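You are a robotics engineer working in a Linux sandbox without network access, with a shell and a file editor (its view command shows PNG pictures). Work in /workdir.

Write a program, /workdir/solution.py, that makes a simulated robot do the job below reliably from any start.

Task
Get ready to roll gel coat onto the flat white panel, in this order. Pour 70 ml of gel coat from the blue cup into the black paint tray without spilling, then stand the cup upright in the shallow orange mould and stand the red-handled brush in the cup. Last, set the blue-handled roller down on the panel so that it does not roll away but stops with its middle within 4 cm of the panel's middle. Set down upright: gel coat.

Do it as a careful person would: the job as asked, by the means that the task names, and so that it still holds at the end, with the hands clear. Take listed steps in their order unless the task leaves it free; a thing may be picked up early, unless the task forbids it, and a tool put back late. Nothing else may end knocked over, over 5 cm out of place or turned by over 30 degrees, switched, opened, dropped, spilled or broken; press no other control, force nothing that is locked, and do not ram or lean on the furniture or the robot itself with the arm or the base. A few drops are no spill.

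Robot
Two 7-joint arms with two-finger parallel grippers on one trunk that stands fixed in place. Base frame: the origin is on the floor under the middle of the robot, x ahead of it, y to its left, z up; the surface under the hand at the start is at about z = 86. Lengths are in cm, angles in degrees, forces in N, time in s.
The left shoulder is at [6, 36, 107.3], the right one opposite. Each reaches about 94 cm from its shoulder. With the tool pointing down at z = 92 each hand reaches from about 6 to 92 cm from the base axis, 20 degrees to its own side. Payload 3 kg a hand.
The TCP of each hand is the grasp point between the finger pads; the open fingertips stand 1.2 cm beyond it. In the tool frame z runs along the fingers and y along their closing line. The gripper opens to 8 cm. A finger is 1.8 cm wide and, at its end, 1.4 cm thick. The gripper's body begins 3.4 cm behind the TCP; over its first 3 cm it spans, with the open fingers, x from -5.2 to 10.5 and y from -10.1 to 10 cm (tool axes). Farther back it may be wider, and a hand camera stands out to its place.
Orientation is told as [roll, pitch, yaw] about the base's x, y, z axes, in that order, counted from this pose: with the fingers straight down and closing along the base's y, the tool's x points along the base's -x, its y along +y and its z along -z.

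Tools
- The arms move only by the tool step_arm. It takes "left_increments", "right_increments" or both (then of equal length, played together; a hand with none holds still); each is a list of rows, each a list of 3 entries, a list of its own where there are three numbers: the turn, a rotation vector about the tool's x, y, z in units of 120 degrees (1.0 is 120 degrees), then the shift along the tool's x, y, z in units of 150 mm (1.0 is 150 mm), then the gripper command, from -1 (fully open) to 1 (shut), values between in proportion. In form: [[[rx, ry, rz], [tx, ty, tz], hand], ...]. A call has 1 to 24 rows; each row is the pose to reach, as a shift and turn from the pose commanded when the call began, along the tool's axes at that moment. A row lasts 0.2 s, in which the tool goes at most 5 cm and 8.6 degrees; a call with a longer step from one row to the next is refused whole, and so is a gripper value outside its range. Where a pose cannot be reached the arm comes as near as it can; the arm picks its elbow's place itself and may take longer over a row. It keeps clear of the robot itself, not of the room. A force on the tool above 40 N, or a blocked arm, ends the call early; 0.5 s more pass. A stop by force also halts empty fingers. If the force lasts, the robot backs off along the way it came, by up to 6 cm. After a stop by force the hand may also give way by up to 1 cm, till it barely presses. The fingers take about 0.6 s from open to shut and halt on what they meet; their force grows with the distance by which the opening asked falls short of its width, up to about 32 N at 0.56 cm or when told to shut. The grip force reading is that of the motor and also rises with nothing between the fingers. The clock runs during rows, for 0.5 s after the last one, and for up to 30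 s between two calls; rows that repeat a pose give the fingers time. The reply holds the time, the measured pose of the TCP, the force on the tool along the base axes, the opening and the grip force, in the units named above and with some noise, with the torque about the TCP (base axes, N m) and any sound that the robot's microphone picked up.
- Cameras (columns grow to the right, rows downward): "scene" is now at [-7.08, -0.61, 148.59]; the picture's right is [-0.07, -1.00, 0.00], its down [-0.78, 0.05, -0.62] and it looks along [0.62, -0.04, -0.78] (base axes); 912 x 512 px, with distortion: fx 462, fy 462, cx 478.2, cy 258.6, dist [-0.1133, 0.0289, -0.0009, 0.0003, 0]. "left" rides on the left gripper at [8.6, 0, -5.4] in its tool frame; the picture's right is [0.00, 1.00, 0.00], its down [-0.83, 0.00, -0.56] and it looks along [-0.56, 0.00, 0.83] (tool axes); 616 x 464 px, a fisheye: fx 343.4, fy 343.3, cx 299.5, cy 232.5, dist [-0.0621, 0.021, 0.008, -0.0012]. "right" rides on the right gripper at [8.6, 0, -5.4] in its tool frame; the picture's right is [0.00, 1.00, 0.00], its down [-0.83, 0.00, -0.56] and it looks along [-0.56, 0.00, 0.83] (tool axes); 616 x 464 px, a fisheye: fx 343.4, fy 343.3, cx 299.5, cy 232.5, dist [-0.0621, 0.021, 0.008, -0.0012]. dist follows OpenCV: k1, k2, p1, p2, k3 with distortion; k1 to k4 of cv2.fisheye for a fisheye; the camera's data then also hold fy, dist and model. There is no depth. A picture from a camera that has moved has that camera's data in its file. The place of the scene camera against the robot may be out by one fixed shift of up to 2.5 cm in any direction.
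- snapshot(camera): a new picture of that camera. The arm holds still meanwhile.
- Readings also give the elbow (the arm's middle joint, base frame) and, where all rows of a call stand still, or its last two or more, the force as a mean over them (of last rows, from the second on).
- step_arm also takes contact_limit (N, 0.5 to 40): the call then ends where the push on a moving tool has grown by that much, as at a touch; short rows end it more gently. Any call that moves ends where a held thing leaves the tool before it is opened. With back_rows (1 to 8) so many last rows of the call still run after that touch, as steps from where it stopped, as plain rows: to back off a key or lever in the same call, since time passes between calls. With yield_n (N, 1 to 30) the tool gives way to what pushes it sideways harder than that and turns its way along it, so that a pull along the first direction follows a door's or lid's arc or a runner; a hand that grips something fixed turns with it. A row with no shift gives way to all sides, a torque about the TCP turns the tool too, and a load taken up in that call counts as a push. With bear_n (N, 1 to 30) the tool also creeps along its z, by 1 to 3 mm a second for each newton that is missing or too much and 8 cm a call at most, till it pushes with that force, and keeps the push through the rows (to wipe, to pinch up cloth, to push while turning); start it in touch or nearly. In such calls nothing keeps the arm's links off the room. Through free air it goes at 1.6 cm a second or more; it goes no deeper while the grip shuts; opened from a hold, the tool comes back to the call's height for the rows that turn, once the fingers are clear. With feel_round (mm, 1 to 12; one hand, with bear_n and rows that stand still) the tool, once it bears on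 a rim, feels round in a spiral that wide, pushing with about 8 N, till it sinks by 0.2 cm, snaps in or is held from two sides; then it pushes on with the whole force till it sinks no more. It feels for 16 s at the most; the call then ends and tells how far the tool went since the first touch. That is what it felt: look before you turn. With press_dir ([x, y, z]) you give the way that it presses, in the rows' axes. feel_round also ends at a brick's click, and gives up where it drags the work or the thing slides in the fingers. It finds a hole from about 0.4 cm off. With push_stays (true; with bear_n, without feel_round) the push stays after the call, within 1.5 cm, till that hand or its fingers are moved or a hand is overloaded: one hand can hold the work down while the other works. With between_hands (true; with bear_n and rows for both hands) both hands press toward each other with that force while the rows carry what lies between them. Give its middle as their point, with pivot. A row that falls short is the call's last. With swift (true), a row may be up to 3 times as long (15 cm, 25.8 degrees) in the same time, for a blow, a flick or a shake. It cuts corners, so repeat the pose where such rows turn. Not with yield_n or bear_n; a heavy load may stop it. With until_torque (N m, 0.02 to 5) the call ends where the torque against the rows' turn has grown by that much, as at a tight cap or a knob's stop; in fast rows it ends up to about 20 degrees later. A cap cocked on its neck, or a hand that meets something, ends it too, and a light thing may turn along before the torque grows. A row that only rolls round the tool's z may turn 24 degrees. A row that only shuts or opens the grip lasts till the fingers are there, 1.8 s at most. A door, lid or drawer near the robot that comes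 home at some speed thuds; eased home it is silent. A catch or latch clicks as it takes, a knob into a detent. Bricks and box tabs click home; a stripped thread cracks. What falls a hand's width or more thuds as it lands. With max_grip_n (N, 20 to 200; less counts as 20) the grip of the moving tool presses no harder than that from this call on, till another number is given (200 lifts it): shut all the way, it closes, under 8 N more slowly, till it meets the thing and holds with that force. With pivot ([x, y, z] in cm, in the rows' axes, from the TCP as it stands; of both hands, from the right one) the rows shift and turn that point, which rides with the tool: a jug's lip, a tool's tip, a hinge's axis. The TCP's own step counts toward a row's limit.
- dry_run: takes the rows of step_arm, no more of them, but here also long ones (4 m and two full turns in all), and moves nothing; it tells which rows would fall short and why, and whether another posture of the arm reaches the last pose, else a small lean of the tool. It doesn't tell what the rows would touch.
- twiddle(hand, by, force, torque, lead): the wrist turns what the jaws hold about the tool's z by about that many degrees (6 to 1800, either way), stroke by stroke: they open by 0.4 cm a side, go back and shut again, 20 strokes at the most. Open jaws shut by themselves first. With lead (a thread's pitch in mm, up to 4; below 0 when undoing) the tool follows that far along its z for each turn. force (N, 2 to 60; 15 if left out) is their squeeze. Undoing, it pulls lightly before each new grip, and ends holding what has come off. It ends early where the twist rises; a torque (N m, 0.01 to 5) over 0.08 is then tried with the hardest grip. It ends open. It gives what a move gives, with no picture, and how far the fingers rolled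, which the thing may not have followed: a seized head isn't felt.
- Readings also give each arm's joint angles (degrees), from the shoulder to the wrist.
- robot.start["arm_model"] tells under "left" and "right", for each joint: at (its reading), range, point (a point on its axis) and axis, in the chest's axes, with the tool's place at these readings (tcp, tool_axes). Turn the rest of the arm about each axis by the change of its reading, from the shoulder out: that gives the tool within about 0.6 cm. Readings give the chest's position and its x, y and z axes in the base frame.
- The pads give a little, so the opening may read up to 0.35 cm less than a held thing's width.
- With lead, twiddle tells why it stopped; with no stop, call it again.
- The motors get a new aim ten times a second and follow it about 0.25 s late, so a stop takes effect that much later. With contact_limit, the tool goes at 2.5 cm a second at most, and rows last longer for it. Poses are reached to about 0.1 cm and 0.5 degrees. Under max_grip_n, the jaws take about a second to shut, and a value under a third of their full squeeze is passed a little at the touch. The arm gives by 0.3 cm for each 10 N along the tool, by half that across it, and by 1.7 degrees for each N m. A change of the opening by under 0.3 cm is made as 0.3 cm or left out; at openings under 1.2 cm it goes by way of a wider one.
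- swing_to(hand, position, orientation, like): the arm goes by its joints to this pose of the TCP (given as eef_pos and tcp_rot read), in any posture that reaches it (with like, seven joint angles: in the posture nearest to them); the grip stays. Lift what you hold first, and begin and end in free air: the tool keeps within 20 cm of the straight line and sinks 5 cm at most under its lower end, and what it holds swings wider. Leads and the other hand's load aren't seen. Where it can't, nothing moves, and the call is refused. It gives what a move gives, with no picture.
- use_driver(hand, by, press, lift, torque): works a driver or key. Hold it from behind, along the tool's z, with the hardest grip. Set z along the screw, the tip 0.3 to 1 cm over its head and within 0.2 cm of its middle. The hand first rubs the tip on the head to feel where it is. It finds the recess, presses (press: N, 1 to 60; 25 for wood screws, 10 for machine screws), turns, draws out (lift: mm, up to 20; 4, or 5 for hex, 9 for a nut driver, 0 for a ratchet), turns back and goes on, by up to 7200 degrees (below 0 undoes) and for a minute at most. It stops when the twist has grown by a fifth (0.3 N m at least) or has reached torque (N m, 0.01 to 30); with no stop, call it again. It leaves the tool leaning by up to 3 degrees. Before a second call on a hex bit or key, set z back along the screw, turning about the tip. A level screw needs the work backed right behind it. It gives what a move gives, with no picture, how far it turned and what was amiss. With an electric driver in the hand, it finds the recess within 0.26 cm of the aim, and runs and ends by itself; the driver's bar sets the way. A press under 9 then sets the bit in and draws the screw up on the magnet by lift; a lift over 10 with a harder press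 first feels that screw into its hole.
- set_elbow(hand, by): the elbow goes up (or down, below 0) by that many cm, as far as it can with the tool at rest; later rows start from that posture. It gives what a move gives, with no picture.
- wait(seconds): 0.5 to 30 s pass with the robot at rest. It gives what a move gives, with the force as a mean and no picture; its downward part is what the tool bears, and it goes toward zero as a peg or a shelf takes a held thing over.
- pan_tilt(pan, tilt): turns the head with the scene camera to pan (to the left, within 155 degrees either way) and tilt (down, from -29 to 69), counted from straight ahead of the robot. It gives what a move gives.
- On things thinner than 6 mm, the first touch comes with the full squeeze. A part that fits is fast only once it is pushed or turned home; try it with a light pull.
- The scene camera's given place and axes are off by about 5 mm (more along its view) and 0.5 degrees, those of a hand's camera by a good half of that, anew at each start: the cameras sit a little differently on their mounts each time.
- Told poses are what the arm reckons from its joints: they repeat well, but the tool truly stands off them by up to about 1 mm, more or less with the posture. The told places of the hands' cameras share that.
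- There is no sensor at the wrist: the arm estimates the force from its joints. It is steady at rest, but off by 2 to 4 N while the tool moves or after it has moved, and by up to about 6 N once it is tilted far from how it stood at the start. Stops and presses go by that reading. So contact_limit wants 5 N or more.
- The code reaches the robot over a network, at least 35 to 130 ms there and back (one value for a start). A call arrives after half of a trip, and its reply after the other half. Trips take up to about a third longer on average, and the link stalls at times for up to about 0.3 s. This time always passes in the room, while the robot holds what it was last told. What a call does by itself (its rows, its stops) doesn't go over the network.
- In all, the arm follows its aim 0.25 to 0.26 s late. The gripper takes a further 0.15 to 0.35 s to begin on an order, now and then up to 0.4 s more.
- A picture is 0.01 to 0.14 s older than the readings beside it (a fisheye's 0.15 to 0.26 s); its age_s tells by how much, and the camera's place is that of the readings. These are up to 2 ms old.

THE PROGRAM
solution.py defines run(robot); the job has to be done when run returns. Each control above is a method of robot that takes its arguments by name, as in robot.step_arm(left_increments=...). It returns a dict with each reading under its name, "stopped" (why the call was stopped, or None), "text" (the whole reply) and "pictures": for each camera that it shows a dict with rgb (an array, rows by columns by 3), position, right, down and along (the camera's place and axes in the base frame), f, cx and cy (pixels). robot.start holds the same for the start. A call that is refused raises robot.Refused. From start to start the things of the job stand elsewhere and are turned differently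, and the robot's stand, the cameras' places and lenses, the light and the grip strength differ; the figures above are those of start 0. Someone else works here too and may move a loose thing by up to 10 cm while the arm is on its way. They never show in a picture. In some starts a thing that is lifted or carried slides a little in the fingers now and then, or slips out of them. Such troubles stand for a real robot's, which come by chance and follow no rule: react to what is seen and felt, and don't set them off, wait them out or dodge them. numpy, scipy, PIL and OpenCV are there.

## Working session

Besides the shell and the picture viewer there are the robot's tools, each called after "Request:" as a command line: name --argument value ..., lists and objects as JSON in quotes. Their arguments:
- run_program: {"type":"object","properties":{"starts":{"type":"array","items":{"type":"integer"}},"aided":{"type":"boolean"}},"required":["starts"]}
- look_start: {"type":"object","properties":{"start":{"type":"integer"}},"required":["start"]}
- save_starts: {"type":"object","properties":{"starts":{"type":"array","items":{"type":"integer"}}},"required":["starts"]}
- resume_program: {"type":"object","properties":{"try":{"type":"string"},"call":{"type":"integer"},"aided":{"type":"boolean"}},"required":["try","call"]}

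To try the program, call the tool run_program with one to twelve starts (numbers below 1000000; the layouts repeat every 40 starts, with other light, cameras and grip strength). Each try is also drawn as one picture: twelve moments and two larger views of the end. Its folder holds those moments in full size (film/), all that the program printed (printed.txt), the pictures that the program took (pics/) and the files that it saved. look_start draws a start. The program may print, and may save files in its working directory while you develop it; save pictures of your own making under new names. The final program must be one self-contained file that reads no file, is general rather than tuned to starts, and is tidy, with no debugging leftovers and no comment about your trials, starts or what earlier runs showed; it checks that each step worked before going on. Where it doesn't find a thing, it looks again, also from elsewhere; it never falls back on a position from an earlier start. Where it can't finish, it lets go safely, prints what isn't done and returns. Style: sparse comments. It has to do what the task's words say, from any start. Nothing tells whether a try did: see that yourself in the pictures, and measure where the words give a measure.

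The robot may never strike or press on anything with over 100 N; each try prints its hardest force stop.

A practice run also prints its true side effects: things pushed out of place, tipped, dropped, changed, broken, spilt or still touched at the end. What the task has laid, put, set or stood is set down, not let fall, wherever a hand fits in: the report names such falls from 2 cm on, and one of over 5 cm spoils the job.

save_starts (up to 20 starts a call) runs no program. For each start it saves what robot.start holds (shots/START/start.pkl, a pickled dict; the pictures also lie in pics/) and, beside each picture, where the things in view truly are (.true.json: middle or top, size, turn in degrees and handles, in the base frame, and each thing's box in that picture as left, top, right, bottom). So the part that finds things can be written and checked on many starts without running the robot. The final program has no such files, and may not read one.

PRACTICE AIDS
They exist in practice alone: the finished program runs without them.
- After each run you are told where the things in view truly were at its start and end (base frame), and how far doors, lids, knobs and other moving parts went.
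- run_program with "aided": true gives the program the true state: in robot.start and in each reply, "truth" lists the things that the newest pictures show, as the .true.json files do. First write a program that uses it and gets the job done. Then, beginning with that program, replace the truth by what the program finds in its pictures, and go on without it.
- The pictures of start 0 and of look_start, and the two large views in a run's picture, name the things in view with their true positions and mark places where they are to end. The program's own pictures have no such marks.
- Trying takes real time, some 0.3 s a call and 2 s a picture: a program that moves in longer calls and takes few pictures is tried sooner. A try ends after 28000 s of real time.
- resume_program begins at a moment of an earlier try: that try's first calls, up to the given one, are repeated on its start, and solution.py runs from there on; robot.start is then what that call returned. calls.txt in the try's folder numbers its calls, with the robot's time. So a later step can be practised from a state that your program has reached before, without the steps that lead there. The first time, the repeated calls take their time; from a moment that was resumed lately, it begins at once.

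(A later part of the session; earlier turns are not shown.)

```bash
cd /workdir; ls; ls parts dev; wc -l parts/*.py; cat parts/p0_geo.py parts/p1_chain.py
```

```text
dev
parts
parts_old
pics
runs
shots
solution.py
start0
dev:
a.png
aided.py
base.py
calib.py
cam.py
cupgeo.py
cupgeo2.py
cups.png
data.py
e0.pkl
e1.py
e2.py
e3.py
e4.py
e5.py
kin.py
level.py
level2.py
mounts.pkl
s0.png
s1.png
s2.png
s3.png
sheet.py
show.py
show2.py
t_bic.py
t_bm.py
t_cal.py
t_col.py
t_find.py
t_fp.py
t_gauge.py
t_hand.py
t_held.py
t_ik.py
t_lay.py
t_ortho.py
t_plan.py
t_tilt.py
t_track.py
t_tray.py
t_unwrap.py
t_view.py
truth.py

parts:
p0_geo.py
p1_chain.py
p3_cam.py
p4_find.py
p5_cup.py
p6_arm.py
p7_cell.py
p8_job.py
   59 parts/p0_geo.py
   53 parts/p1_chain.py
  129 parts/p3_cam.py
  132 parts/p4_find.py
  119 parts/p5_cup.py
  206 parts/p6_arm.py
  129 parts/p7_cell.py
  383 parts/p8_job.py
 1210 total
"""Pour gel coat, stand the cup in the mould and the brush in the cup, lay the roller on the panel."""
import copy
import itertools
from collections import namedtuple
from contextlib import suppress
from types import SimpleNamespace

import cv2
import numpy as np
from scipy.ndimage import gaussian_filter1d
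from scipy.spatial.transform import Rotation as Rot

UP = np.array([0.0, 0.0, 1.0])
BENCH = 86.0


class Trouble(Exception):
    pass


class Lost(Trouble):
    pass


def unit(v):
    return v / np.linalg.norm(v, axis=-1, keepdims=True)


def wrap(deg, period=360.0):
    return (deg + period / 2) % period - period / 2


def heading(deg):
    a = np.radians(deg)
    return np.stack([np.cos(a), np.sin(a), 0 * a], -1)


def bearing(v):
    return np.degrees(np.arctan2(v[..., 1], v[..., 0]))


def turn(axis, deg):
    return Rot.from_rotvec(deg * unit(np.asarray(axis, float)), degrees=True).as_matrix()


FLIP = np.diag([1.0, -1.0, -1.0])


def tool(az, lean, roll=0.0):
    """Tool axes with the camera's side toward az and the fingers leaning that way by lean."""
    return Rot.from_euler('ZYX', [az, -lean, roll], degrees=True).as_matrix() @ FLIP


def tool_angles(R):
    return Rot.from_matrix(R @ FLIP).as_euler('ZYX', degrees=True) * [1, -1, 1]


def between(Ra, Rb):
    return np.degrees(Rot.from_matrix(Ra.T @ Rb).magnitude())


class Chain:
    """Kinematics of one arm, for many postures at once."""

    def __init__(self, start, side):
        model = start['arm_model'][side]
        chest, origin = np.array(start['chest axes'], float).T, np.array(start['chest position'], float)
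        self.q0 = np.array(model['at'], float)
        self.lo, self.hi = np.array(model['range'], float).T
        self.points = np.array(model['point']) @ chest.T + origin
        self.axes = unit(np.array(model['axis']) @ chest.T)
        self.tcp = chest @ model['tcp'] + origin
        self.tool = chest @ np.array(model['tool_axes']).T
        self.shoulder = self.points[0]
        self.sense = -np.sign(self.axes[6] @ self.tool[:, 2])

    def forward(self, q):
        R, t = np.tile(np.eye(3), (len(q), 1, 1)), np.zeros((len(q), 3))
        points, axes = np.zeros((2, len(q), 7, 3))
        for i in range(7):
            points[:, i], axes[:, i] = R @ self.points[i] + t, R @ self.axes[i]
            R = R @ Rot.from_rotvec(np.outer(q[:, i] - self.q0[i], self.axes[i]), degrees=True).as_matrix()
            t = points[:, i] - R @ self.points[i]
        return R @ self.tcp + t, R @ self.tool, points, axes

    def seed(self, p, R):
        rho = bearing(p - self.shoulder)
        az = np.array([tool_angles(r)[0] for r in R])
        q = np.tile([0.0, 25, 0, 100, 0, 50, 0], (len(p), 1))
        q[:, 0] = rho * self.axes[0, 2]
        q[:, 6] = wrap(self.sense * (az - rho - 180) + 45) - 45
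        return q

    def solve(self, q, p, R, rounds):
        """Postures near q that reach the poses, elbow up and off the limits; also how far they miss."""
        for k in range(rounds + 1):
            tcp, axes_now, points, axes = self.forward(q)
            error = np.c_[(p - tcp) / 40, Rot.from_matrix(R @ axes_now.transpose(0, 2, 1)).as_rotvec()]
            if k == rounds:
                return q, 40 * np.linalg.norm(error, axis=1)
            J = np.concatenate([np.cross(axes, tcp[:, None] - points) / 40, axes], 2).transpose(0, 2, 1)
            inverse = J.transpose(0, 2, 1) @ np.linalg.inv(J @ J.transpose(0, 2, 1) + 1e-3 * np.eye(6))
            ease = np.clip(self.lo + 25 - q, 0, None) - np.clip(q - self.hi + 25, 0, None) - 0.15 * q * [0, 0, 1, 0, 0, 0, 0]
            ease *= k < rounds - 2
            step = ease + (inverse @ (np.degrees(error) - (J @ ease[..., None])[..., 0])[..., None])[..., 0]
            q = np.clip(q + step / np.maximum(1, abs(step).max(1, keepdims=True) / 20), self.lo, self.hi)

    def posture(self, p, R):
        return self.solve(self.seed(p[None], R[None]), p[None], R[None], 25)[0][0]

    def margin(self, q):
        return np.minimum(q - self.lo, self.hi - q).min(1)
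```

```bash
cd /workdir; cat parts/p3_cam.py parts/p4_find.py
```

```text
def blur(image, sigma):
    return cv2.GaussianBlur(image, (0, 0), sigma)


def ramp(x, zero, one):
    return np.clip((x - zero) / (one - zero), 0, 1)


class Picture:
    def __init__(self, data):
        self.rgb = np.asarray(data['rgb'], np.float32)
        self.p = np.array(data['position'], float)
        u, _, vt = np.linalg.svd(np.array([data['right'], data['down'], data['along']], float).T)
        self.R = u @ vt
        self.f = np.array([data['f'], data.get('fy', data['f'])], float)
        self.c = np.array([data['cx'], data['cy']], float)
        self.k = np.array(data['dist'], float)
        self.fisheye = data['model'] == 'fisheye'
        self.clear = np.ones(self.rgb.shape[:2], np.float32)
        if self.fisheye:
            v, u = np.indices(self.clear.shape)
            self.clear[(v > 448 - 0.00062 * (u - 300) ** 2) | (np.hypot(u - self.c[0], v - self.c[1]) > 335)] = 0
        logs = np.log(blur(self.rgb, 0.6) + 5)
        chroma = logs[..., [0, 2]] - logs[..., 1:2]
        a, b = np.moveaxis(chroma - np.median(chroma[(abs(chroma) < 0.3).all(-1) & (self.clear > 0)], axis=0), -1, 0)
        light = logs.mean(-1)
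        self.maps = {'light': light, 'dark': -2 * np.exp(np.minimum(light - np.percentile(light, 70), 0)),
                     'white': (logs.min(-1) - np.hypot(a, b)) / 0.5,
                     'blue': ramp(b - a, 0.15, 0.6), 'cool': ramp(b - a, -1.0, -0.5) + ramp(b - a, 0.15, 0.6) / 2,
                     'red': ramp(a + np.minimum(b, 0) * 1.2, 0.04, 0.22),
                     'brown': ramp(np.minimum(-b, 3 * a), 0.06, 0.2), 'orange': ramp(np.minimum(-b, 1.6 * a), 0.35, 0.6)}

    def remounted(self, mount):
        other = copy.copy(self)
        other.p, other.R = self.p + self.R @ mount[:3], self.R @ Rot.from_rotvec(mount[3:], degrees=True).as_matrix()
        return other

    def project(self, points):
        q, k = (points - self.p) @ self.R, self.k
        if self.fisheye:
            r = np.hypot(q[..., 0], q[..., 1]) + 1e-9
            t = np.minimum(np.arctan2(r, q[..., 2]), 1.5)
            uv = q[..., :2] * (t * np.polyval(np.r_[k[::-1], 1], t * t) / r)[..., None]
        else:
            x, y = np.moveaxis(np.clip(q[..., :2] / np.maximum(q[..., 2:], 1e-3), -1.6, 1.6), -1, 0)
            r2 = x * x + y * y
            g = 1 + r2 * (k[0] + r2 * (k[1] + r2 * k[4]))
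            uv = np.stack([x * g + 2 * k[2] * x * y + k[3] * (r2 + 2 * x * x),
                           y * g + 2 * k[3] * x * y + k[2] * (r2 + 2 * y * y)], -1)
        return uv * self.f + self.c

    def on_plane(self, uv, z):
        K = np.array([[self.f[0], 0, self.c[0]], [0, self.f[1], self.c[1]], [0, 0, 1]])
        undistort = cv2.fisheye.undistortPoints if self.fisheye else cv2.undistortPoints
        n = undistort(np.asarray(uv, float).reshape(-1, 1, 2), K, self.k).reshape(-1, 2)
        d = np.c_[n, np.ones(len(n))] @ self.R.T
        return self.p + d * ((z - self.p[2]) / d[:, 2:])

    def hide(self, points, margin=6):
        """Leaves out of account the part of the picture that these points span."""
        hull = cv2.convexHull(self.project(points).round().astype(np.int32))
        cv2.fillConvexPoly(self.clear, hull, 0)
        cv2.polylines(self.clear, [hull], True, 0, 2 * margin)

    def sample(self, name, points, res=0.0):
        """A map's values at an array of points, smoothed to that spacing, and which of them are in view."""
        uv = self.project(points).astype(np.float32)
        pixels = res * self.f[0] / np.linalg.norm(points.mean((0, 1)) - self.p)
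        source = blur(self.maps[name], 0.4 * pixels) if pixels > 1.5 else self.maps[name]
        return (cv2.remap(source, uv, None, cv2.INTER_LINEAR, borderMode=cv2.BORDER_REPLICATE),
                cv2.remap(self.clear, uv, None, cv2.INTER_NEAREST))

    def plan(self, name, centre, half, res, level, yaw=0.0):
        """A map less its local mean, as seen from above on the level plane through centre, and what is in view."""
        u, v = np.meshgrid(*(np.arange(-round(h / res), round(h / res) + 1) * res for h in np.broadcast_to(half, 2)))
        image, seen = self.sample(name, centre + u[..., None] * heading(yaw) + v[..., None] * heading(yaw + 90), res)
        return (image - blur(image * seen, level / res) / (blur(seen, level / res) + 1e-4)) * seen, seen


def robust_fit(residual, x, scale, rounds=6):
    """Gauss-Newton with Cauchy weights; residual(x) gives the measured misfits and the priors' misfits."""
    for _ in range(rounds):
        misfit, prior = residual(x)
        r = np.r_[misfit, prior]
        J = np.stack([(np.concatenate(residual(x + 1e-4 * d)) - r) / 1e-4 for d in np.eye(len(x))], 1)
        w = np.r_[1 / (1 + (misfit / scale) ** 2), np.ones(len(prior))]
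        x = x - np.linalg.solve(J.T @ (J * w[:, None]) + 1e-9 * np.eye(len(x)), J.T @ (w * r))
    return x


def bench_matches(a, b, centre, half=30.0, res=0.1, size=16, reach=18):
    """Pixels of two pictures that show the same grain of the bench top."""
    (A, seen_a), (B, seen_b) = (picture.plan('light', centre, half, res, 0.6) for picture in (a, b))
    A, B, m = blur(A, 1.2), blur(B, 1.2), size + reach
    seen = cv2.erode(seen_a * seen_b, np.ones((2 * size + 9,) * 2, np.uint8))
    pairs = []
    for i, j in itertools.product(range(m, len(A) - m, 15), repeat=2):
        if seen[i, j]:
            s = cv2.matchTemplate(B[i - m:i + m + 1, j - m:j + m + 1], A[i - size:i + size + 1, j - size:j + size + 1],
                                  cv2.TM_CCOEFF_NORMED)
            v, u = np.unravel_index(s.argmax(), s.shape)
            if s[v, u] > 0.75 and 0 < min(u, v) and max(u, v) < 2 * reach:
                top = s[v - 1:v + 2, u - 1:u + 2]
                slope = np.array([top[1, 2] - top[1, 0], top[2, 1] - top[0, 1]]) / 2
                cross = (top[0, 0] + top[2, 2] - top[0, 2] - top[2, 0]) / 4
                bend = np.array([[top[1] @ [1, -2, 1], cross], [cross, top[:, 1] @ [1, -2, 1]]])
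                if np.linalg.eigvalsh(bend).max() < -0.015:
                    pairs.append([[j, i], np.array([j + u, i + v]) - reach - np.linalg.solve(bend, slope)])
    spots = centre + np.pad(np.reshape(pairs, (-1, 2, 2)) * res - half, ((0, 0), (0, 0), (0, 1)))
    return a.project(spots[:, 0]), b.project(spots[:, 1])


def camera_mount(pictures, centre):
    """The shift and turn of a hand's camera that make the bench top agree in its pictures, or None."""
    links = [(a, b, *bench_matches(a, b, centre)) for a, b in itertools.combinations(pictures, 2)]
    links = [link for link in links if len(link[2]) > 8]

    def residual(mount):
        return np.concatenate([(a.remounted(mount).on_plane(u, BENCH) - b.remounted(mount).on_plane(v, BENCH))[:, :2].ravel()
                               for a, b, u, v in links]), 0.2 * mount

    if len(links) < 2:
        return None
    mount = np.zeros(6)
    for scale in (0.5, 0.15, 0.04):
        mount = robust_fit(residual, mount, scale)
    return mount if (abs(residual(mount)[0]) < 0.08).sum() > 80 and abs(mount).max() < 1.5 else None


def mirrored(*stations):
    """An outline from its half widths along the thing's x."""
    side = np.array(stations, float)
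    return np.r_[side * [1, -1], side[::-1]]


def oblong(length, width):
    return mirrored((-length, width), (length, width))


BRUSH_HANDLE = mirrored((-11.1, 0.1), (-10.8, 0.8), (-10, 1.3), (-8.5, 1.5), (-7, 1.45), (-5, 1.2), (-3.5, 1.07),
                        (-2.8, 1.12), (-2, 1.3), (-1, 1.72), (0, 2.08), (0.8, 2.27), (1.47, 2.37))
ROLLER_HANDLE = mirrored((-5.7, 0.6), (-5.2, 1.15), (5.2, 1.15), (5.7, 0.6))
TRAY_RIM = mirrored((-16.7, 11.7), (-16.1, 13.1), (-14.7, 13.7), (14.7, 13.7), (16.1, 13.1), (16.7, 11.7))
CUP_RIM = 3.62 * heading(np.arange(0, 360, 10.0))[:, :2]
# An outline at a height in one of a picture's maps; foot scales it where the sides show too, radius rounds its edge.
Look = namedtuple('Look', 'kind height outline foot radius', defaults=(0, 0))
LOOKS = {'cup': [Look('blue', 9.9, CUP_RIM, foot=0.77)],
         'cup in mould': [Look('cool', 9.9, CUP_RIM, foot=0.77)],
         'tray': [Look('dark', 6.4, TRAY_RIM, foot=0.89)],
         'mould': [Look('brown', 2.6, oblong(13.8, 10.8)), Look('orange', 2.6, oblong(11.3, 8.3))],
         'panel': [Look('white', 1.2, oblong(7.5, 10))],
         'brush': [Look('red', 0.9, BRUSH_HANDLE, radius=0.8), Look('dark', 0.9, mirrored((5.4, 2.5), (11.0, 2.55)), radius=0.7)],
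         'roller': [Look('blue', 1.2, ROLLER_HANDLE, radius=1.15)]}
PERIOD = {'cup': 1, 'cup in mould': 1, 'brush': 360, 'tray': 180, 'mould': 180, 'panel': 180, 'roller': 180}


def placed(outline, pose, height):
    return pose[:3] + np.c_[outline, np.full(len(outline), height)] @ turn(UP, pose[3]).T


def spaced(ring, count):
    ring = np.r_[ring, ring[:1]]
    run = np.r_[0, np.linalg.norm(np.diff(ring, axis=0), axis=1).cumsum()]
    return np.stack([np.interp(np.arange(count) * run[-1] / count, run, column) for column in ring.T], 1)


def stencil(outline, yaw, res, band):
    """Weights that are positive just inside an outline and negative just outside."""
    n = int((np.linalg.norm(outline, axis=1).max() + 2 * band) / res)
    mask = np.zeros((2 * n + 1, 2 * n + 1), np.uint8)
    corners = (outline @ turn(UP, yaw)[:2, :2].T / res + n) * 16
    cv2.fillPoly(mask, [corners.round().astype(np.int32)], 255, cv2.LINE_AA, 4)
    weights = mask - blur(mask.astype(np.float32), band / res)
    return (weights - weights.mean()) / weights.clip(0).sum()


def candidates(picture, name, centre, half, count, yaw):
    """Poses (x, y, foot, yaw) round the centre at which the picture is most like the thing."""
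    res, band, step = (0.4, 1.1, 10.0) if name not in ('tray', 'mould', 'panel') else (0.6, 1.2, 5.0)
    yaws, scores = np.arange(0, PERIOD[name], step), 0
    if yaw is not None and PERIOD[name] > 1:
        yaws = yaw + np.arange(-40, 41, step)
    for rank, look in enumerate(LOOKS[name]):
        stencils = [stencil(look.outline * [1, 1 + look.radius / 5], yaw, res, band) for yaw in yaws]
        extent = (np.round(np.divide(half, res)) + len(stencils[0]) // 2) * res
        image = picture.plan(look.kind, centre + look.height * UP, extent, res, 3.0)[0].clip(-0.4, 0.4)
        scores = scores + np.array([cv2.matchTemplate(image, s, cv2.TM_CCORR) for s in stencils]) / (1 + 2 * rank)
    dy, dx = res * (np.indices(scores.shape[1:]).T - np.array(scores.shape[1:]) // 2).T
    poses = []
    for _ in range(count):
        k, v, u = np.unravel_index(scores.argmax(), scores.shape)
        poses.append(np.r_[centre + [dx[v, u], dy[v, u], 0], yaws[k]])
        scores[(abs(wrap(yaws - yaws[k], PERIOD[name])) < 45)[:, None, None] & (np.hypot(dx - dx[v, u], dy - dy[v, u]) < 6)] = -9
    return poses


def silhouette(picture, look, pose, count=100):
    """Evenly spaced points on an outline as this camera sees it, with their outward normals."""
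    ring = placed(look.outline, pose, look.height)
    if look.foot:
        low = picture.p + (placed(look.foot * look.outline, pose, 0) - picture.p) * (1 - look.height / (picture.p[2] - pose[2]))
        both = np.r_[ring, low]
        ring = both[cv2.convexHull(both[:, :2].astype(np.float32), returnPoints=False)[:, 0]]
    points = spaced(ring, count)
    normals, rays = unit(np.cross(np.roll(points, -1, 0) - np.roll(points, 1, 0), UP)), points - picture.p
    slant = (normals * rays).sum(1, keepdims=True) / rays[:, 2:]
    return points + look.radius * (np.hypot(1, slant) - 1) * normals, normals


def fit_outline(picture, name, pose):
    """The pose moved onto the picture's edges, and the share of the outline that they bear out."""
    pose = pose.copy()
    grain = max(0.1, 1.2 * np.linalg.norm(pose[:3] - picture.p) / picture.f[0])
    for reach in (1.0, 0.8, 0.5, 0.4, 0.3):
        reach = reach * (1 if name in ('brush', 'roller') else 1.8) + grain
        offsets = np.arange(-reach - 3 * grain, reach + 3 * grain, grain / 4)
        rows, misfit, weight, visible = [], [], [], []
        for rank, look in enumerate(LOOKS[name]):
            points, normals = silhouette(picture, look, pose, 100 // (1 + 2 * rank))
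            values, seen = picture.sample(look.kind, points[:, None] + offsets[:, None] * normals[:, None])
            step = -12 * gaussian_filter1d(gaussian_filter1d(values, 0.7, axis=0, mode='wrap'), 4, order=1)[:, 12:-12]
            rows += [np.c_[normals[:, :2], np.radians(np.cross(points - pose[:3], normals)[:, 2]) * (PERIOD[name] > 1)]]
            misfit += [offsets[12:-12][step.argmax(1)]]
            weight += [ramp(step.max(1), 0.1, 0.35) * seen.min(1)]
            visible += [seen.min(1)]
        J, misfit, weight, visible = map(np.concatenate, (rows, misfit, weight, visible))
        x = np.zeros(3)
        for _ in range(4):
            w = weight / (1 + ((misfit - J @ x) / (reach / 2.5)) ** 2)
            x = np.linalg.solve(J.T @ (J * w[:, None]) + np.diag([0.5, 0.5, 0.005]), J.T @ (w * misfit))
        pose[[0, 1, 3]] += x
    return (weight * (abs(misfit - J @ x) < 0.2 + 1.5 * grain)).sum() / max(visible.sum(), 0.6 * len(visible)), pose


def search(picture, name, centre, half, count, yaw=None):
    """Likely poses of a thing, turned about as yaw says if that is given, with their support and best first."""
    fits = [fit_outline(picture, name, pose) for pose in candidates(picture, name, centre, half, count, yaw)]
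    return sorted(fits, key=lambda fit: -fit[0])


def ribs(picture, pose):
    """How ribbed the tray is on the side of its +x."""
    image, seen = picture.plan('light', pose[:3] + 8.5 * heading(pose[3]) + 3.5 * UP, (4, 7), 0.1, 0.5, pose[3])
    return np.median(abs(np.diff(blur(image, 1), axis=1))[seen[:, 1:] > 0]) if seen.mean() > 0.3 else np.nan


def wire(picture, pose):
    """How clearly a thin rod runs on from the roller's handle on the side of its +x."""
    image, seen = picture.plan('light', pose[:3] + 8.8 * heading(pose[3]) + 1.2 * UP, (2.4, 1.2), 0.05, 0.25, pose[3])
    return np.median(image, axis=1)[14:-14].std() if seen.mean() > 0.7 else np.nan


def brush_in_cup(picture, cup):
    """Whether red rises out of the cup while the cup itself still stands."""
    across = unit(np.cross(UP, cup[:3] - picture.p))
    spots = cup[:3] + np.arange(-7, 7, 0.2)[:, None] * across + np.arange(3, 19, 0.2)[:, None, None] * UP
    red, seen = picture.sample('red', spots[45:])
    blue, _ = picture.sample('blue', spots[:30, 20:-20])
    return (red * seen).mean() > 0.07 and blue.mean() > 0.15
```

```bash
cd /workdir; cat parts/p5_cup.py parts/p6_arm.py
```

```text
class Edges:
    """The steepest step of an image within reach pixels of each point of a ring."""

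    def __init__(self, picture, image, ring, reach, wanted=True):
        self.picture, uv = picture, picture.project(ring)
        self.normals = unit((np.roll(uv, -1, 0) - np.roll(uv, 1, 0))[:, ::-1] * [1, -1])
        self.normals *= np.sign(((uv - uv.mean(0)) * self.normals).sum())
        at = (uv[:, None] + self.normals[:, None] * np.arange(-reach - 3, reach + 3.1, 0.25)[:, None]).astype(np.float32)
        profiles = gaussian_filter1d(cv2.remap(image, at, None, cv2.INTER_LINEAR), 2.5, axis=0, mode='wrap')
        step = -gaussian_filter1d(profiles, 4.5, axis=1, order=1)[:, 12:-12]
        if image.ndim == 3:
            change = unit(gaussian_filter1d((profiles[:, :10] - profiles[:, -10:]).mean(1), 2, axis=0, mode='wrap') + 1e-9)
            step = (step * change[:, None]).sum(-1) / (np.linalg.norm(profiles.mean(1), axis=1, keepdims=True) + 1e-3)
        self.strength = step.max(1).clip(0) * wanted * cv2.remap(picture.clear, at, None, cv2.INTER_NEAREST).min(1)
        near = abs(np.arange(step.shape[1]) - step.argmax(1)[:, None]) < 6
        w = (step - 0.7 * step.max(1, keepdims=True)).clip(0) * near + 1e-12
        self.places = (at[:, 12:-12] * w[..., None]).sum(1) / w.sum(1)[:, None]

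    def misfit(self, ring):
        return ((self.picture.project(ring) - self.places) * self.normals).sum(1) * (self.strength > 0)

    def support(self, ring, within=0.8):
        return self.strength * (abs(self.misfit(ring)) < within)


RIM, LIP, BORE, TAPER, DEEP = 3.52, 0.1, 3.385, 0.072, 9.75


def spokes(axis):
    first = unit(np.cross([0.3, 0.9, 0.1], axis))
    return heading(np.arange(0, 360, 2.0))[:, :2] @ [first, np.cross(axis, first)]


def volume(axis, drop):
    """What the cup holds when the level is that far below the middle of its rim."""
    depth = (np.arange(2000) + 0.5) * DEEP / 2000
    r = BORE - TAPER * depth
    t = np.clip((drop - depth * axis[2]) / max(np.hypot(axis[0], axis[1]), 1e-3) / r, -1, 1)
    return (r * r * (np.arccos(t) - t * np.sqrt(1 - t * t))).mean() * DEEP


def brim_tilt(amount):
    """The tilt at which that amount just reaches the cup's lip."""
    tilts = np.arange(100.0, 0, -1)
    held = [volume(turn([0, 1, 0], t) @ UP, BORE * np.sin(np.radians(t))) for t in tilts]
    return np.interp(amount, held, tilts)


class Gauge:
    """The rim, axis and contents of the cup in the hand, fitted to one picture from a guess of rim and axis."""

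    def __init__(self, picture, rim, axis):
        self.picture, self.guess = picture, axis
        self.bluish = picture.rgb[..., 2] - picture.rgb[..., 0]
        # Colour differences in linear light are free of the white glint on the meniscus.
        self.colour = (picture.rgb / 255) ** 2.2 @ np.float32([[-1, -1], [0, 1.5], [1, 0]])
        x = np.r_[rim, 0, 0, 0]
        for reach in (30, 16, 8, 3):
            rim = Edges(picture, self.bluish, self.rim_points(x), reach)
            x = robust_fit(lambda y: (rim.misfit(self.rim_points(y)), 0.5 * y[3:]), x, reach / 4)
        tries = [np.r_[x[:5], drop] for drop in np.arange(1.5, 9, 0.25)]
        tries.sort(key=lambda y: -np.sqrt(self.pool_edges(y, 5).strength).sum())
        _, x, self.counts = max((self.refined(y) for y in tries[:4]), key=lambda fit: fit[0])
        self.rim, self.axis = x[:3], self.axis_of(x)
        self.amount = volume(self.axis, x[5])
        self.sure = self.counts[0] > 45 and self.counts[1] > 75
        self.x = x

    def axis_of(self, x):
        return unit(self.guess + np.radians(x[3:5]) @ spokes(self.guess)[[0, 45]])

    def rim_points(self, x):
        axis = self.axis_of(x)
        ring = x[:3] - LIP * axis + RIM * spokes(axis)
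        return ring + LIP * unit(np.cross(np.cross(axis, spokes(axis)), self.picture.p - ring))

    def pool_points(self, x):
        axis = self.axis_of(x)
        top, down = x[:3] + BORE * spokes(axis), -axis - TAPER * spokes(axis)
        return top + down * (x[2] - x[5] - top[:, 2:]) / down[:, 2:]

    def pool_edges(self, x, reach):
        points, axis, lens = self.pool_points(x), self.axis_of(x), self.picture.p
        mouth = lens + (points - lens) * ((x[:3] - lens) @ axis / ((points - lens) @ axis))[:, None]
        return Edges(self.picture, self.colour, points, reach, np.linalg.norm(mouth - x[:3], axis=1) < BORE - 0.05)

    def refined(self, x):
        for reach in (10, 6, 4, 3, 3):
            rim, pool = Edges(self.picture, self.bluish, self.rim_points(x), 3), self.pool_edges(x, reach)
            x = robust_fit(lambda y: (np.r_[rim.misfit(self.rim_points(y)), pool.misfit(self.pool_points(y))],
                                      0.1 * y[3:5]), x, reach / 5, 4)
        on_rim, on_pool = rim.support(self.rim_points(x)), pool.support(self.pool_points(x))
        return np.sqrt(on_pool).sum(), x, (np.count_nonzero(on_rim), np.count_nonzero(on_pool))


def held_brush(picture, middle, axes):
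    """The middle and axes of the brush in the hand from a guess of them, or None."""
    shoulder = spaced(placed(BRUSH_HANDLE[BRUSH_HANDLE[:, 0] > -4], np.zeros(4), 0.05), 160)
    ferrule = spaced(placed(mirrored((1.47, 2.57), (5.17, 2.57)), np.zeros(4), 0.1), 160)
    ferrule[abs(ferrule[:, 1]) < 2.5] += [0, 0, 0.6]
    neck = np.array([-3.8, 0, 0])

    def pose(x):
        R = axes @ Rot.from_euler('YZ', x[3:], degrees=True).as_matrix()
        return middle + axes @ (neck + x[:3]) - R @ neck, R

    def ring(points, x):
        return pose(x)[0] + points @ pose(x)[1].T

    x, flanks = np.zeros(5), shoulder[:, 0] > -2.7
    for reach in (40, 20, 10, 6, 4, 3):
        found = [(shoulder, Edges(picture, picture.maps['red'] if reach > 8 else picture.rgb, ring(shoulder, x), reach, flanks))]
        if reach < 8:
            found.append((ferrule, Edges(picture, picture.rgb, ring(ferrule, x), reach)))
        x = robust_fit(lambda y: (np.concatenate([e.misfit(ring(points, y)) for points, e in found]), y * [1, 3, 15, 0.1, 0.5]),
                       x, reach / 4, 4)
    return pose(x) if np.count_nonzero(found[0][1].support(ring(shoulder, x), 2)) > 0.5 * flanks.sum() else None


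def grid(*ranges):
    return np.array(list(itertools.product(*ranges)), float)


# Points on the gripper's body, its camera and the wrist, in the tool frame.
BODY = np.r_[grid((-3.2, 0, 3.2), (-9.4, -7, -4.5, 0, 4.5, 7, 9.4), (-3.4,)),
             grid((-3.2, 3.2), (-10.1, 0, 10.1), (-4.2, -7, -10)),
             grid((-5.3,), (-2, 2), (-4.5,)), grid((7, 10.5), (-2.5, 2.5), (-4.3, -8)),
             grid((-4.5, 4.5), (-4.5, 4.5), (-12, -16))]
LENS, SIGHT = np.array([8.6, 0, -5.4]), unit(np.array([-0.46, 0, 0.89]))


def finger_points(opening):
    half = opening / 2
    return np.r_[grid((-0.9, 0.9), (-half - 1.4, half + 1.4), (1.2,)), grid((-1, 1), (-half - 2.4, half + 2.4), (-1.5,))]


def gap(points, boxes):
    """Distance from points to the nearest box (x, y, yaw, half length, half width, top) on the bench."""
    least = np.full(points.shape[:-1], 99.0)
    for x, y, yaw, length, width, top in boxes:
        d = (points - [x, y, 0]) @ turn(UP, yaw)
        out = np.stack([abs(d[..., 0]) - length, abs(d[..., 1]) - width, d[..., 2] - top], -1)
        least = np.minimum(least, np.linalg.norm(np.maximum(out, 0), axis=-1) + np.minimum(out.max(-1), 0))
    return least


def line(a, b, step=4.0, spin=7.0):
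    """Poses from a (left out) to b, at most step cm and spin degrees apart."""
    rotation = Rot.from_matrix(a[1].T @ b[1]).as_rotvec()
    n = int(np.ceil(max(1, np.linalg.norm(b[0] - a[0]) / step, between(a[1], b[1]) / spin)))
    return [(a[0] + (b[0] - a[0]) * s, a[1] @ Rot.from_rotvec(rotation * s).as_matrix()) for s in np.arange(1, n + 1) / n]


class Arm:
    def __init__(self, cell, side):
        self.cell, self.robot, self.side = cell, cell.robot, side
        self.chain = Chain(self.robot.start, side)
        self.opening = 8.0
        self.mount = None
        self.load = None

    def reading(self, key):
        return np.array(self.cell.state[f'{self.side}_{key}'], float)

    @property
    def p(self):
        return self.reading('eef_pos')

    @property
    def R(self):
        return Rot.from_euler('xyz', self.reading('tcp_rot'), degrees=True).as_matrix() @ np.diag([-1.0, 1.0, -1.0])

    @property
    def width(self):
        return float(self.reading('gripper_width'))

    def rows(self, poses):
        p, R = self.p, self.R
        return {f'{self.side}_increments': [[(Rot.from_matrix(R.T @ Rk).as_rotvec(degrees=True) / 120).tolist(),
                                             (R.T @ (pk - p) / 15).tolist(), 1 - self.opening / 4] for pk, Rk in poses]}

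    def play(self, poses, **options):
        """Runs through the poses; True if a touch that was asked for ended it early."""
        for i in range(0, len(poses), 22):
            part = poses[i:i + 22]
            self.cell.state = self.robot.step_arm(**self.rows(part), **options)
            stopped = self.cell.state['stopped']
            if stopped and 'contact_limit' in options and 'left the tool' not in stopped:
                return True
            if stopped or np.linalg.norm(self.p - part[-1][0]) > 1 or between(self.R, part[-1][1]) > 3:
                raise Trouble(stopped or f'the {self.side} arm fell short')
        return False

    def move(self, p, R=None, step=4.0, spin=7.0, **options):
        return self.play(line((self.p, self.R), (p, self.R if R is None else R), step, spin), **options)

    def set_jaws(self, opening, **options):
        self.opening = opening
        self.play([(self.p, self.R)] * 6, **options)

    def lower(self, p, R, slack=1.0):
        """Brings the load down onto what is under it, which it should meet at this pose."""
        for height, step in ((1.5, 0.5), (-slack, 0.12)):
            while self.p[2] > p[2] + height + 0.2:
                before = self.p[2]
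                if not self.move(p + height * UP, R, step, contact_limit=6):
                    break
                if self.p[2] < p[2] + 0.4 or self.p[2] > before - 0.3:
                    return

    def polar(self, p, R, last_joint):
        """Bearing, distance and height from the shoulder, then the tool's angles from that bearing."""
        d = p - self.chain.shoulder
        az, lean, roll = tool_angles(R)
        near = 180 + self.chain.sense * last_joint
        return np.array([bearing(d), np.hypot(d[0], d[1]), p[2], near + wrap(az - bearing(d) - near), lean, roll])

    def from_polar(self, x):
        return self.chain.shoulder * [1, 1, 0] + x[1] * heading(x[0]) + x[2] * UP, tool(x[0] + x[3], x[4], x[5])

    def above(self, x, height, easy):
        """The polar pose x raised to the height, and drawn toward the easy distance as far as the joints ask."""
        options = np.tile(x, (9, 1))
        options[:, 1], options[:, 2] = np.linspace(x[1], easy, 9), max(x[2], height)
        if options[0, 2] > x[2]:
            fine = self.rate([[self.from_polar(o)] for o in options], []) < 3.5
            return options[fine.argmax() if fine.any() else 0]
        return options[0]

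    def route(self, p, R, height, step, spin):
        """Up to the height, round at an easy distance, out and down to the pose."""
        q = self.chain.posture(p, R)
        a, b = self.polar(self.p, self.R, self.reading('joint angles')[6]), self.polar(p, R, q[6])
        easy = np.clip((a[1] + b[1]) / 2, 50, 58)
        up, down = self.above(a, height, easy), self.above(b, height, easy)
        stations = [a, up, down, b]
        if abs(a - b)[3:].max() > 30:
            stations[2:2] = [np.r_[up[0], easy, up[2:]], np.r_[down[0], easy, down[2:]]]
        poses = []
        for s, t in zip(stations, stations[1:]):
            d = t - s
            length = np.linalg.norm([np.radians(d[0]) * max(s[1], t[1]), d[1], d[2]])
            n = int(np.ceil(max(length / step, (abs(d[0] + d[3]) + np.hypot(d[4], d[5])) / spin) - 1e-3))
            poses += [self.from_polar(s + d * k / n) for k in range(1, n + 1)]
        return poses or [(p, R)]

    def reaches(self, poses):
        try:
            return not any('fall short' in key for key in self.robot.dry_run(**self.rows(poses)))
        except self.robot.Refused:
            return False

    def go(self, paths, costs, height=108.0, step=4.0, spin=7.0):
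        """Travels to the start of the cheapest path that a dry run passes, and tells which that is."""
        order = [k for k in np.argsort(costs) if costs[k] < np.inf]
        for k in order[:4] + order[4::1 + len(order) // 8]:
            route = self.route(*paths[k][0], height, step, spin)
            if self.reaches(route[::-(1 + len(route) // 18)][::-1] + list(paths[k][1:])):
                self.play(route)
                return k
        raise Trouble(f'the {self.side} arm has no way there')

    def rate(self, paths, boxes, opening=8.0):
        """A cost for each path: low with room at the joints and round the hand, infinite if it won't do."""
        P = np.array([[pose[0] for pose in path] for path in paths])
        A = np.array([[pose[1] for pose in path] for path in paths])
        q = self.chain.seed(P[:, 0], A[:, 0])
        miss, margin, room = np.zeros(len(P)), np.full(len(P), 99.0), np.full(len(P), 99.0)
        for k in range(P.shape[1]):
            q, off = self.chain.solve(q, P[:, k], A[:, k], 10 if k else 25)
            miss, margin = np.maximum(miss, off), np.minimum(margin, self.chain.margin(q))
            body, tips = (P[:, k, None] + points @ A[:, k].transpose(0, 2, 1) for points in (BODY, finger_points(opening)))
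            joints = self.chain.forward(q)[2][:, 3:5]
            room = np.min([room, gap(np.concatenate([body, tips], 1), boxes).min(1), body[..., 2].min(1) - BENCH,
                           gap(joints, boxes).min(1) - 7, joints[..., 2].min(1) - BENCH - 9], 0)
        cost = 30 / (margin + 1) + 2 / np.maximum(room, 0.01)
        return np.where((miss < 0.15) & (margin > 2) & (room > 0.3), cost, np.inf)

    def around(self, place, step):
        """Bearings for the hand's camera side at a place that the last joint allows, and their turn from the shoulder's."""
        turns = 180 + self.chain.sense * np.arange(-180.0, 95, step)
        return bearing(place - self.chain.shoulder) + turns, turns

    def park(self):
        """Out to the side and clear of the head's view, in a plain posture."""
        outward = np.sign(self.chain.shoulder[1])
        p, R = np.array([32, 68 * outward, 126]), tool(180 + 30 * outward, 0)
        if np.linalg.norm(self.p - p) > 2:
            self.go([[(p, R)]], [0], height=114)
        plain = self.chain.posture(p, R)
        if abs(self.reading('joint angles') - plain).max() > 15:
            self.cell.state = self.robot.swing_to(hand=self.side, position=p.tolist(), orientation=self.reading('tcp_rot').tolist(),
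                                                  like=plain.tolist())

    def look(self):
        """A picture from the hand at rest, with the fingers and a held cup left out."""
        self.cell.state = self.robot.wait(seconds=0.5)
        picture = Picture(self.robot.snapshot(camera=self.side)['pictures'][self.side])
        if self.mount is not None:
            picture = picture.remounted(self.mount)
        half = self.width / 2
        finger = np.r_[grid((-1, 1), (half, half + 1.5), (1.2, -0.8)), grid((-1.3, 1.3), (half + 0.5, half + 3.6), (-3.4,))]
        for sign in (-1, 1):
            picture.hide(self.p + finger * [1, sign, 1] @ self.R.T, 10)
        return picture

    def view(self, target, distance, slant=27.0, turn_by=180.0):
        """A picture of the target, as nearly from above and turned as wished as reach and room allow."""
        azs, turns = self.around(target, 15)
        options = grid(range(len(azs)), (-20, -5, 10, 20, 27, 35, 45))
        index, leans = options[:, 0].astype(int), options[:, 1]
        paths = [[(target - R @ (distance * SIGHT + LENS), R)] for R in map(tool, azs[index], leans)]
        self.go(paths, self.rate(paths, self.cell.boxes()) + 0.012 * abs(turns[index] - turn_by) + 0.08 * abs(leans - slant))
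        return self.look()

    def calibrate(self, place):
        """Finds how the camera sits on the hand from three views of the bench there; gives these views."""
        place, sense = np.r_[place[:2], BENCH], self.chain.sense
        aside = np.cross(UP, unit((place - self.chain.shoulder) * [1, 1, 0])) * sense
        pictures = [self.view(place + shift * aside, distance, slant, 180 + sense * j7)
                    for shift, distance, slant, j7 in ((7, 40, 10, 40), (-6, 38, 0, -30), (3, 31, 30, -110))]
        self.mount = camera_mount(pictures, place)
        return pictures if self.mount is None else [picture.remounted(self.mount) for picture in pictures]
```

```bash
cd /workdir; cat parts/p7_cell.py
```

```text
# Half length, half width and height of the room that a thing takes, and how far that lies ahead of its pose.
BULK = {'cup': (3.7, 3.7, 10, 0), 'cup in mould': (3.7, 3.7, 10, 0), 'tray': (17, 14, 6.5, 0), 'mould': (13.8, 10.8, 2.6, 0),
        'panel': (7.5, 10, 1.2, 0), 'brush': (11, 2.6, 1.7, 0), 'roller': (13, 5.8, 2.5, 7)}
ENOUGH = {'cup': 0.65, 'cup in mould': 0.65, 'tray': 0.55, 'mould': 0.5, 'panel': 0.68, 'brush': 0.72, 'roller': 0.72}
BENCH_MIDDLE, BENCH_HALF = np.array([58, -5, BENCH]), (42, 72)


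def within(place, pose, length, width):
    return (abs((place[:3] - pose[:3]) @ turn(UP, pose[3]))[:2] <= (length, width)).all()


class Cell:
    """The two arms and what is known of the things on the bench."""

    def __init__(self, robot):
        self.robot, self.state = robot, robot.start
        self.arms = Arm(self, 'left'), Arm(self, 'right')
        self.things = {}
        self.clutter = []
        self.head_error = np.zeros(3)

    def nearest_arm(self, *names):
        place = np.mean([self.things[name][:3] for name in names if name in self.things] or [BENCH_MIDDLE], axis=0)
        return min(self.arms, key=lambda arm: np.linalg.norm(place - arm.chain.shoulder))

    def use(self, arm):
        for other in self.arms:
            if other is not arm:
                other.park()
        return arm

    def boxes(self, *skip):
        boxes = list(self.clutter)
        for name, pose in self.things.items():
            length, width, height, ahead = BULK[name]
            if name not in skip:
                boxes.append((*(pose[:2] + ahead * heading(pose[3])[:2]), pose[3], length, width, pose[2] + height))
        # Tall things stand along the back of the bench.
        for name, behind, top in (('panel', 12, 126), ('mould', 15, 101)):
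            if name in self.things:
                boxes.append((self.things[name][0] + behind + 20, self.things[name][1], 0, 20, 32, top))
        return boxes

    def note_cartons(self, pictures, place):
        """Whatever near a place is brown at the height of a carton's flap in every picture that shows it is an obstacle."""
        spots = np.pad(grid(*[np.arange(-24, 25, 2)] * 2), ((0, 0), (0, 1))) + [*place[:2], BENCH + 11]
        brown, seen = np.moveaxis([picture.sample('brown', spots[None]) for picture in pictures], 1, 0)[:, :, 0] > 0.5
        spots = spots[(brown & seen).any(0) & ~(seen & ~brown).any(0)]
        spots = spots[np.argsort(np.linalg.norm(spots - place[:3], axis=1))[:50]]
        self.clutter = [(x, y, 0, 1.2, 1.2, BENCH + 16) for x, y, _ in spots]

    def head_picture(self):
        return Picture(self.robot.snapshot(camera='scene')['pictures']['scene'])

    def survey(self, pictures):
        """Rough places of the things, from the head."""
        for name in ('cup', 'tray', 'mould', 'panel', 'brush', 'roller'):
            fits = [search(picture, name, BENCH_MIDDLE, BENCH_HALF, 6)[0] for picture in pictures]
            support, pose = max(fits, key=lambda fit: fit[0])
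            if support > 0.8 * ENOUGH[name]:
                self.things[name] = pose
                if name == 'tray':
                    for picture in pictures:
                        picture.hide(np.r_[placed(TRAY_RIM, pose, 6.5), placed(0.9 * TRAY_RIM, pose, 0)], 2)

    def guesses(self, name):
        """Where a thing was last seen, then where the head sees its like, then all along the bench."""
        if name in self.things:
            yield from [self.things.pop(name)[:3]] * 2
        for pan, tilt in ((0, 48), (30, 55), (-35, 55)):
            self.use(None)
            self.state = self.robot.pan_tilt(pan=pan, tilt=tilt)
            picture = self.head_picture()
            self.state = self.robot.pan_tilt(pan=self.robot.start['head pan, tilt'][0], tilt=self.robot.start['head pan, tilt'][1])
            for support, pose in search(picture, name, BENCH_MIDDLE, BENCH_HALF, 6)[:2]:
                if support > 0.8 * ENOUGH[name]:
                    yield pose[:3]
        yield from grid((42, 65), (35, 5, -25, -50), (BENCH,))

    def foot(self, name, place):
        """The height of what a thing at that place rests on."""
        if name == 'roller' and 'panel' in self.things and within(place, self.things['panel'], 10, 12.5):
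            return BENCH + 1.2
        return BENCH + 0.6 * (name == 'cup in mould')

    def spot(self, picture, name, place):
        """The thing's pose in a hand's picture, or None."""
        for support, pose in search(picture, name, np.r_[place[:2], self.foot(name, place)], 18, 5):
            if support < ENOUGH[name]:
                break
            if name in ('tray', 'roller'):
                mark, contrast = (ribs, 1.5) if name == 'tray' else (wire, 4)
                ahead, behind = mark(picture, pose), mark(picture, pose + [0, 0, 0, 180])
                if not (ahead > contrast * behind or behind > contrast * ahead):
                    continue
                pose[3] += 180 * (behind > ahead)
            pose[2] = self.foot(name, pose)
            return fit_outline(picture, name, pose)[1]
        return None

    def locate(self, name, arm):
        """Measures a thing with the hand's camera, and looks elsewhere if it isn't there."""
        for count, place in enumerate(self.guesses(name)):
            self.use(arm)
            try:
                pictures = arm.calibrate(place) if arm.mount is None else []
                distance = (38 if name in ('tray', 'mould') else 31) + 7 * (count > 0)
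                pictures.append(arm.view(np.r_[place[:2], BENCH + BULK[name][2]], distance, 27, 180 - 70 * arm.chain.sense * (1 - count % 2)))
            except Trouble:
                continue
            pose = self.spot(pictures[-1], name, place)
            if pose is not None:
                self.things[name] = pose
                return pictures
        raise Lost(f'the {name} was not found')

    def follow(self, name, picture, least=0.5):
        """Finds a known thing again in a closer picture; True if it is about where it was."""
        old = self.things[name]
        support, pose = fit_outline(picture, name, old)
        other = search(picture, name, old[:3], 12, 3, old[3])[0]
        if other[0] > support + 0.08:
            support, pose = other
        if support < least:
            raise Trouble(f'the {name} is no longer where it was')
        self.things[name] = pose
        return np.linalg.norm(pose[:2] - old[:2]) < 1.6 and abs(pose[3] - old[3]) < 6
```

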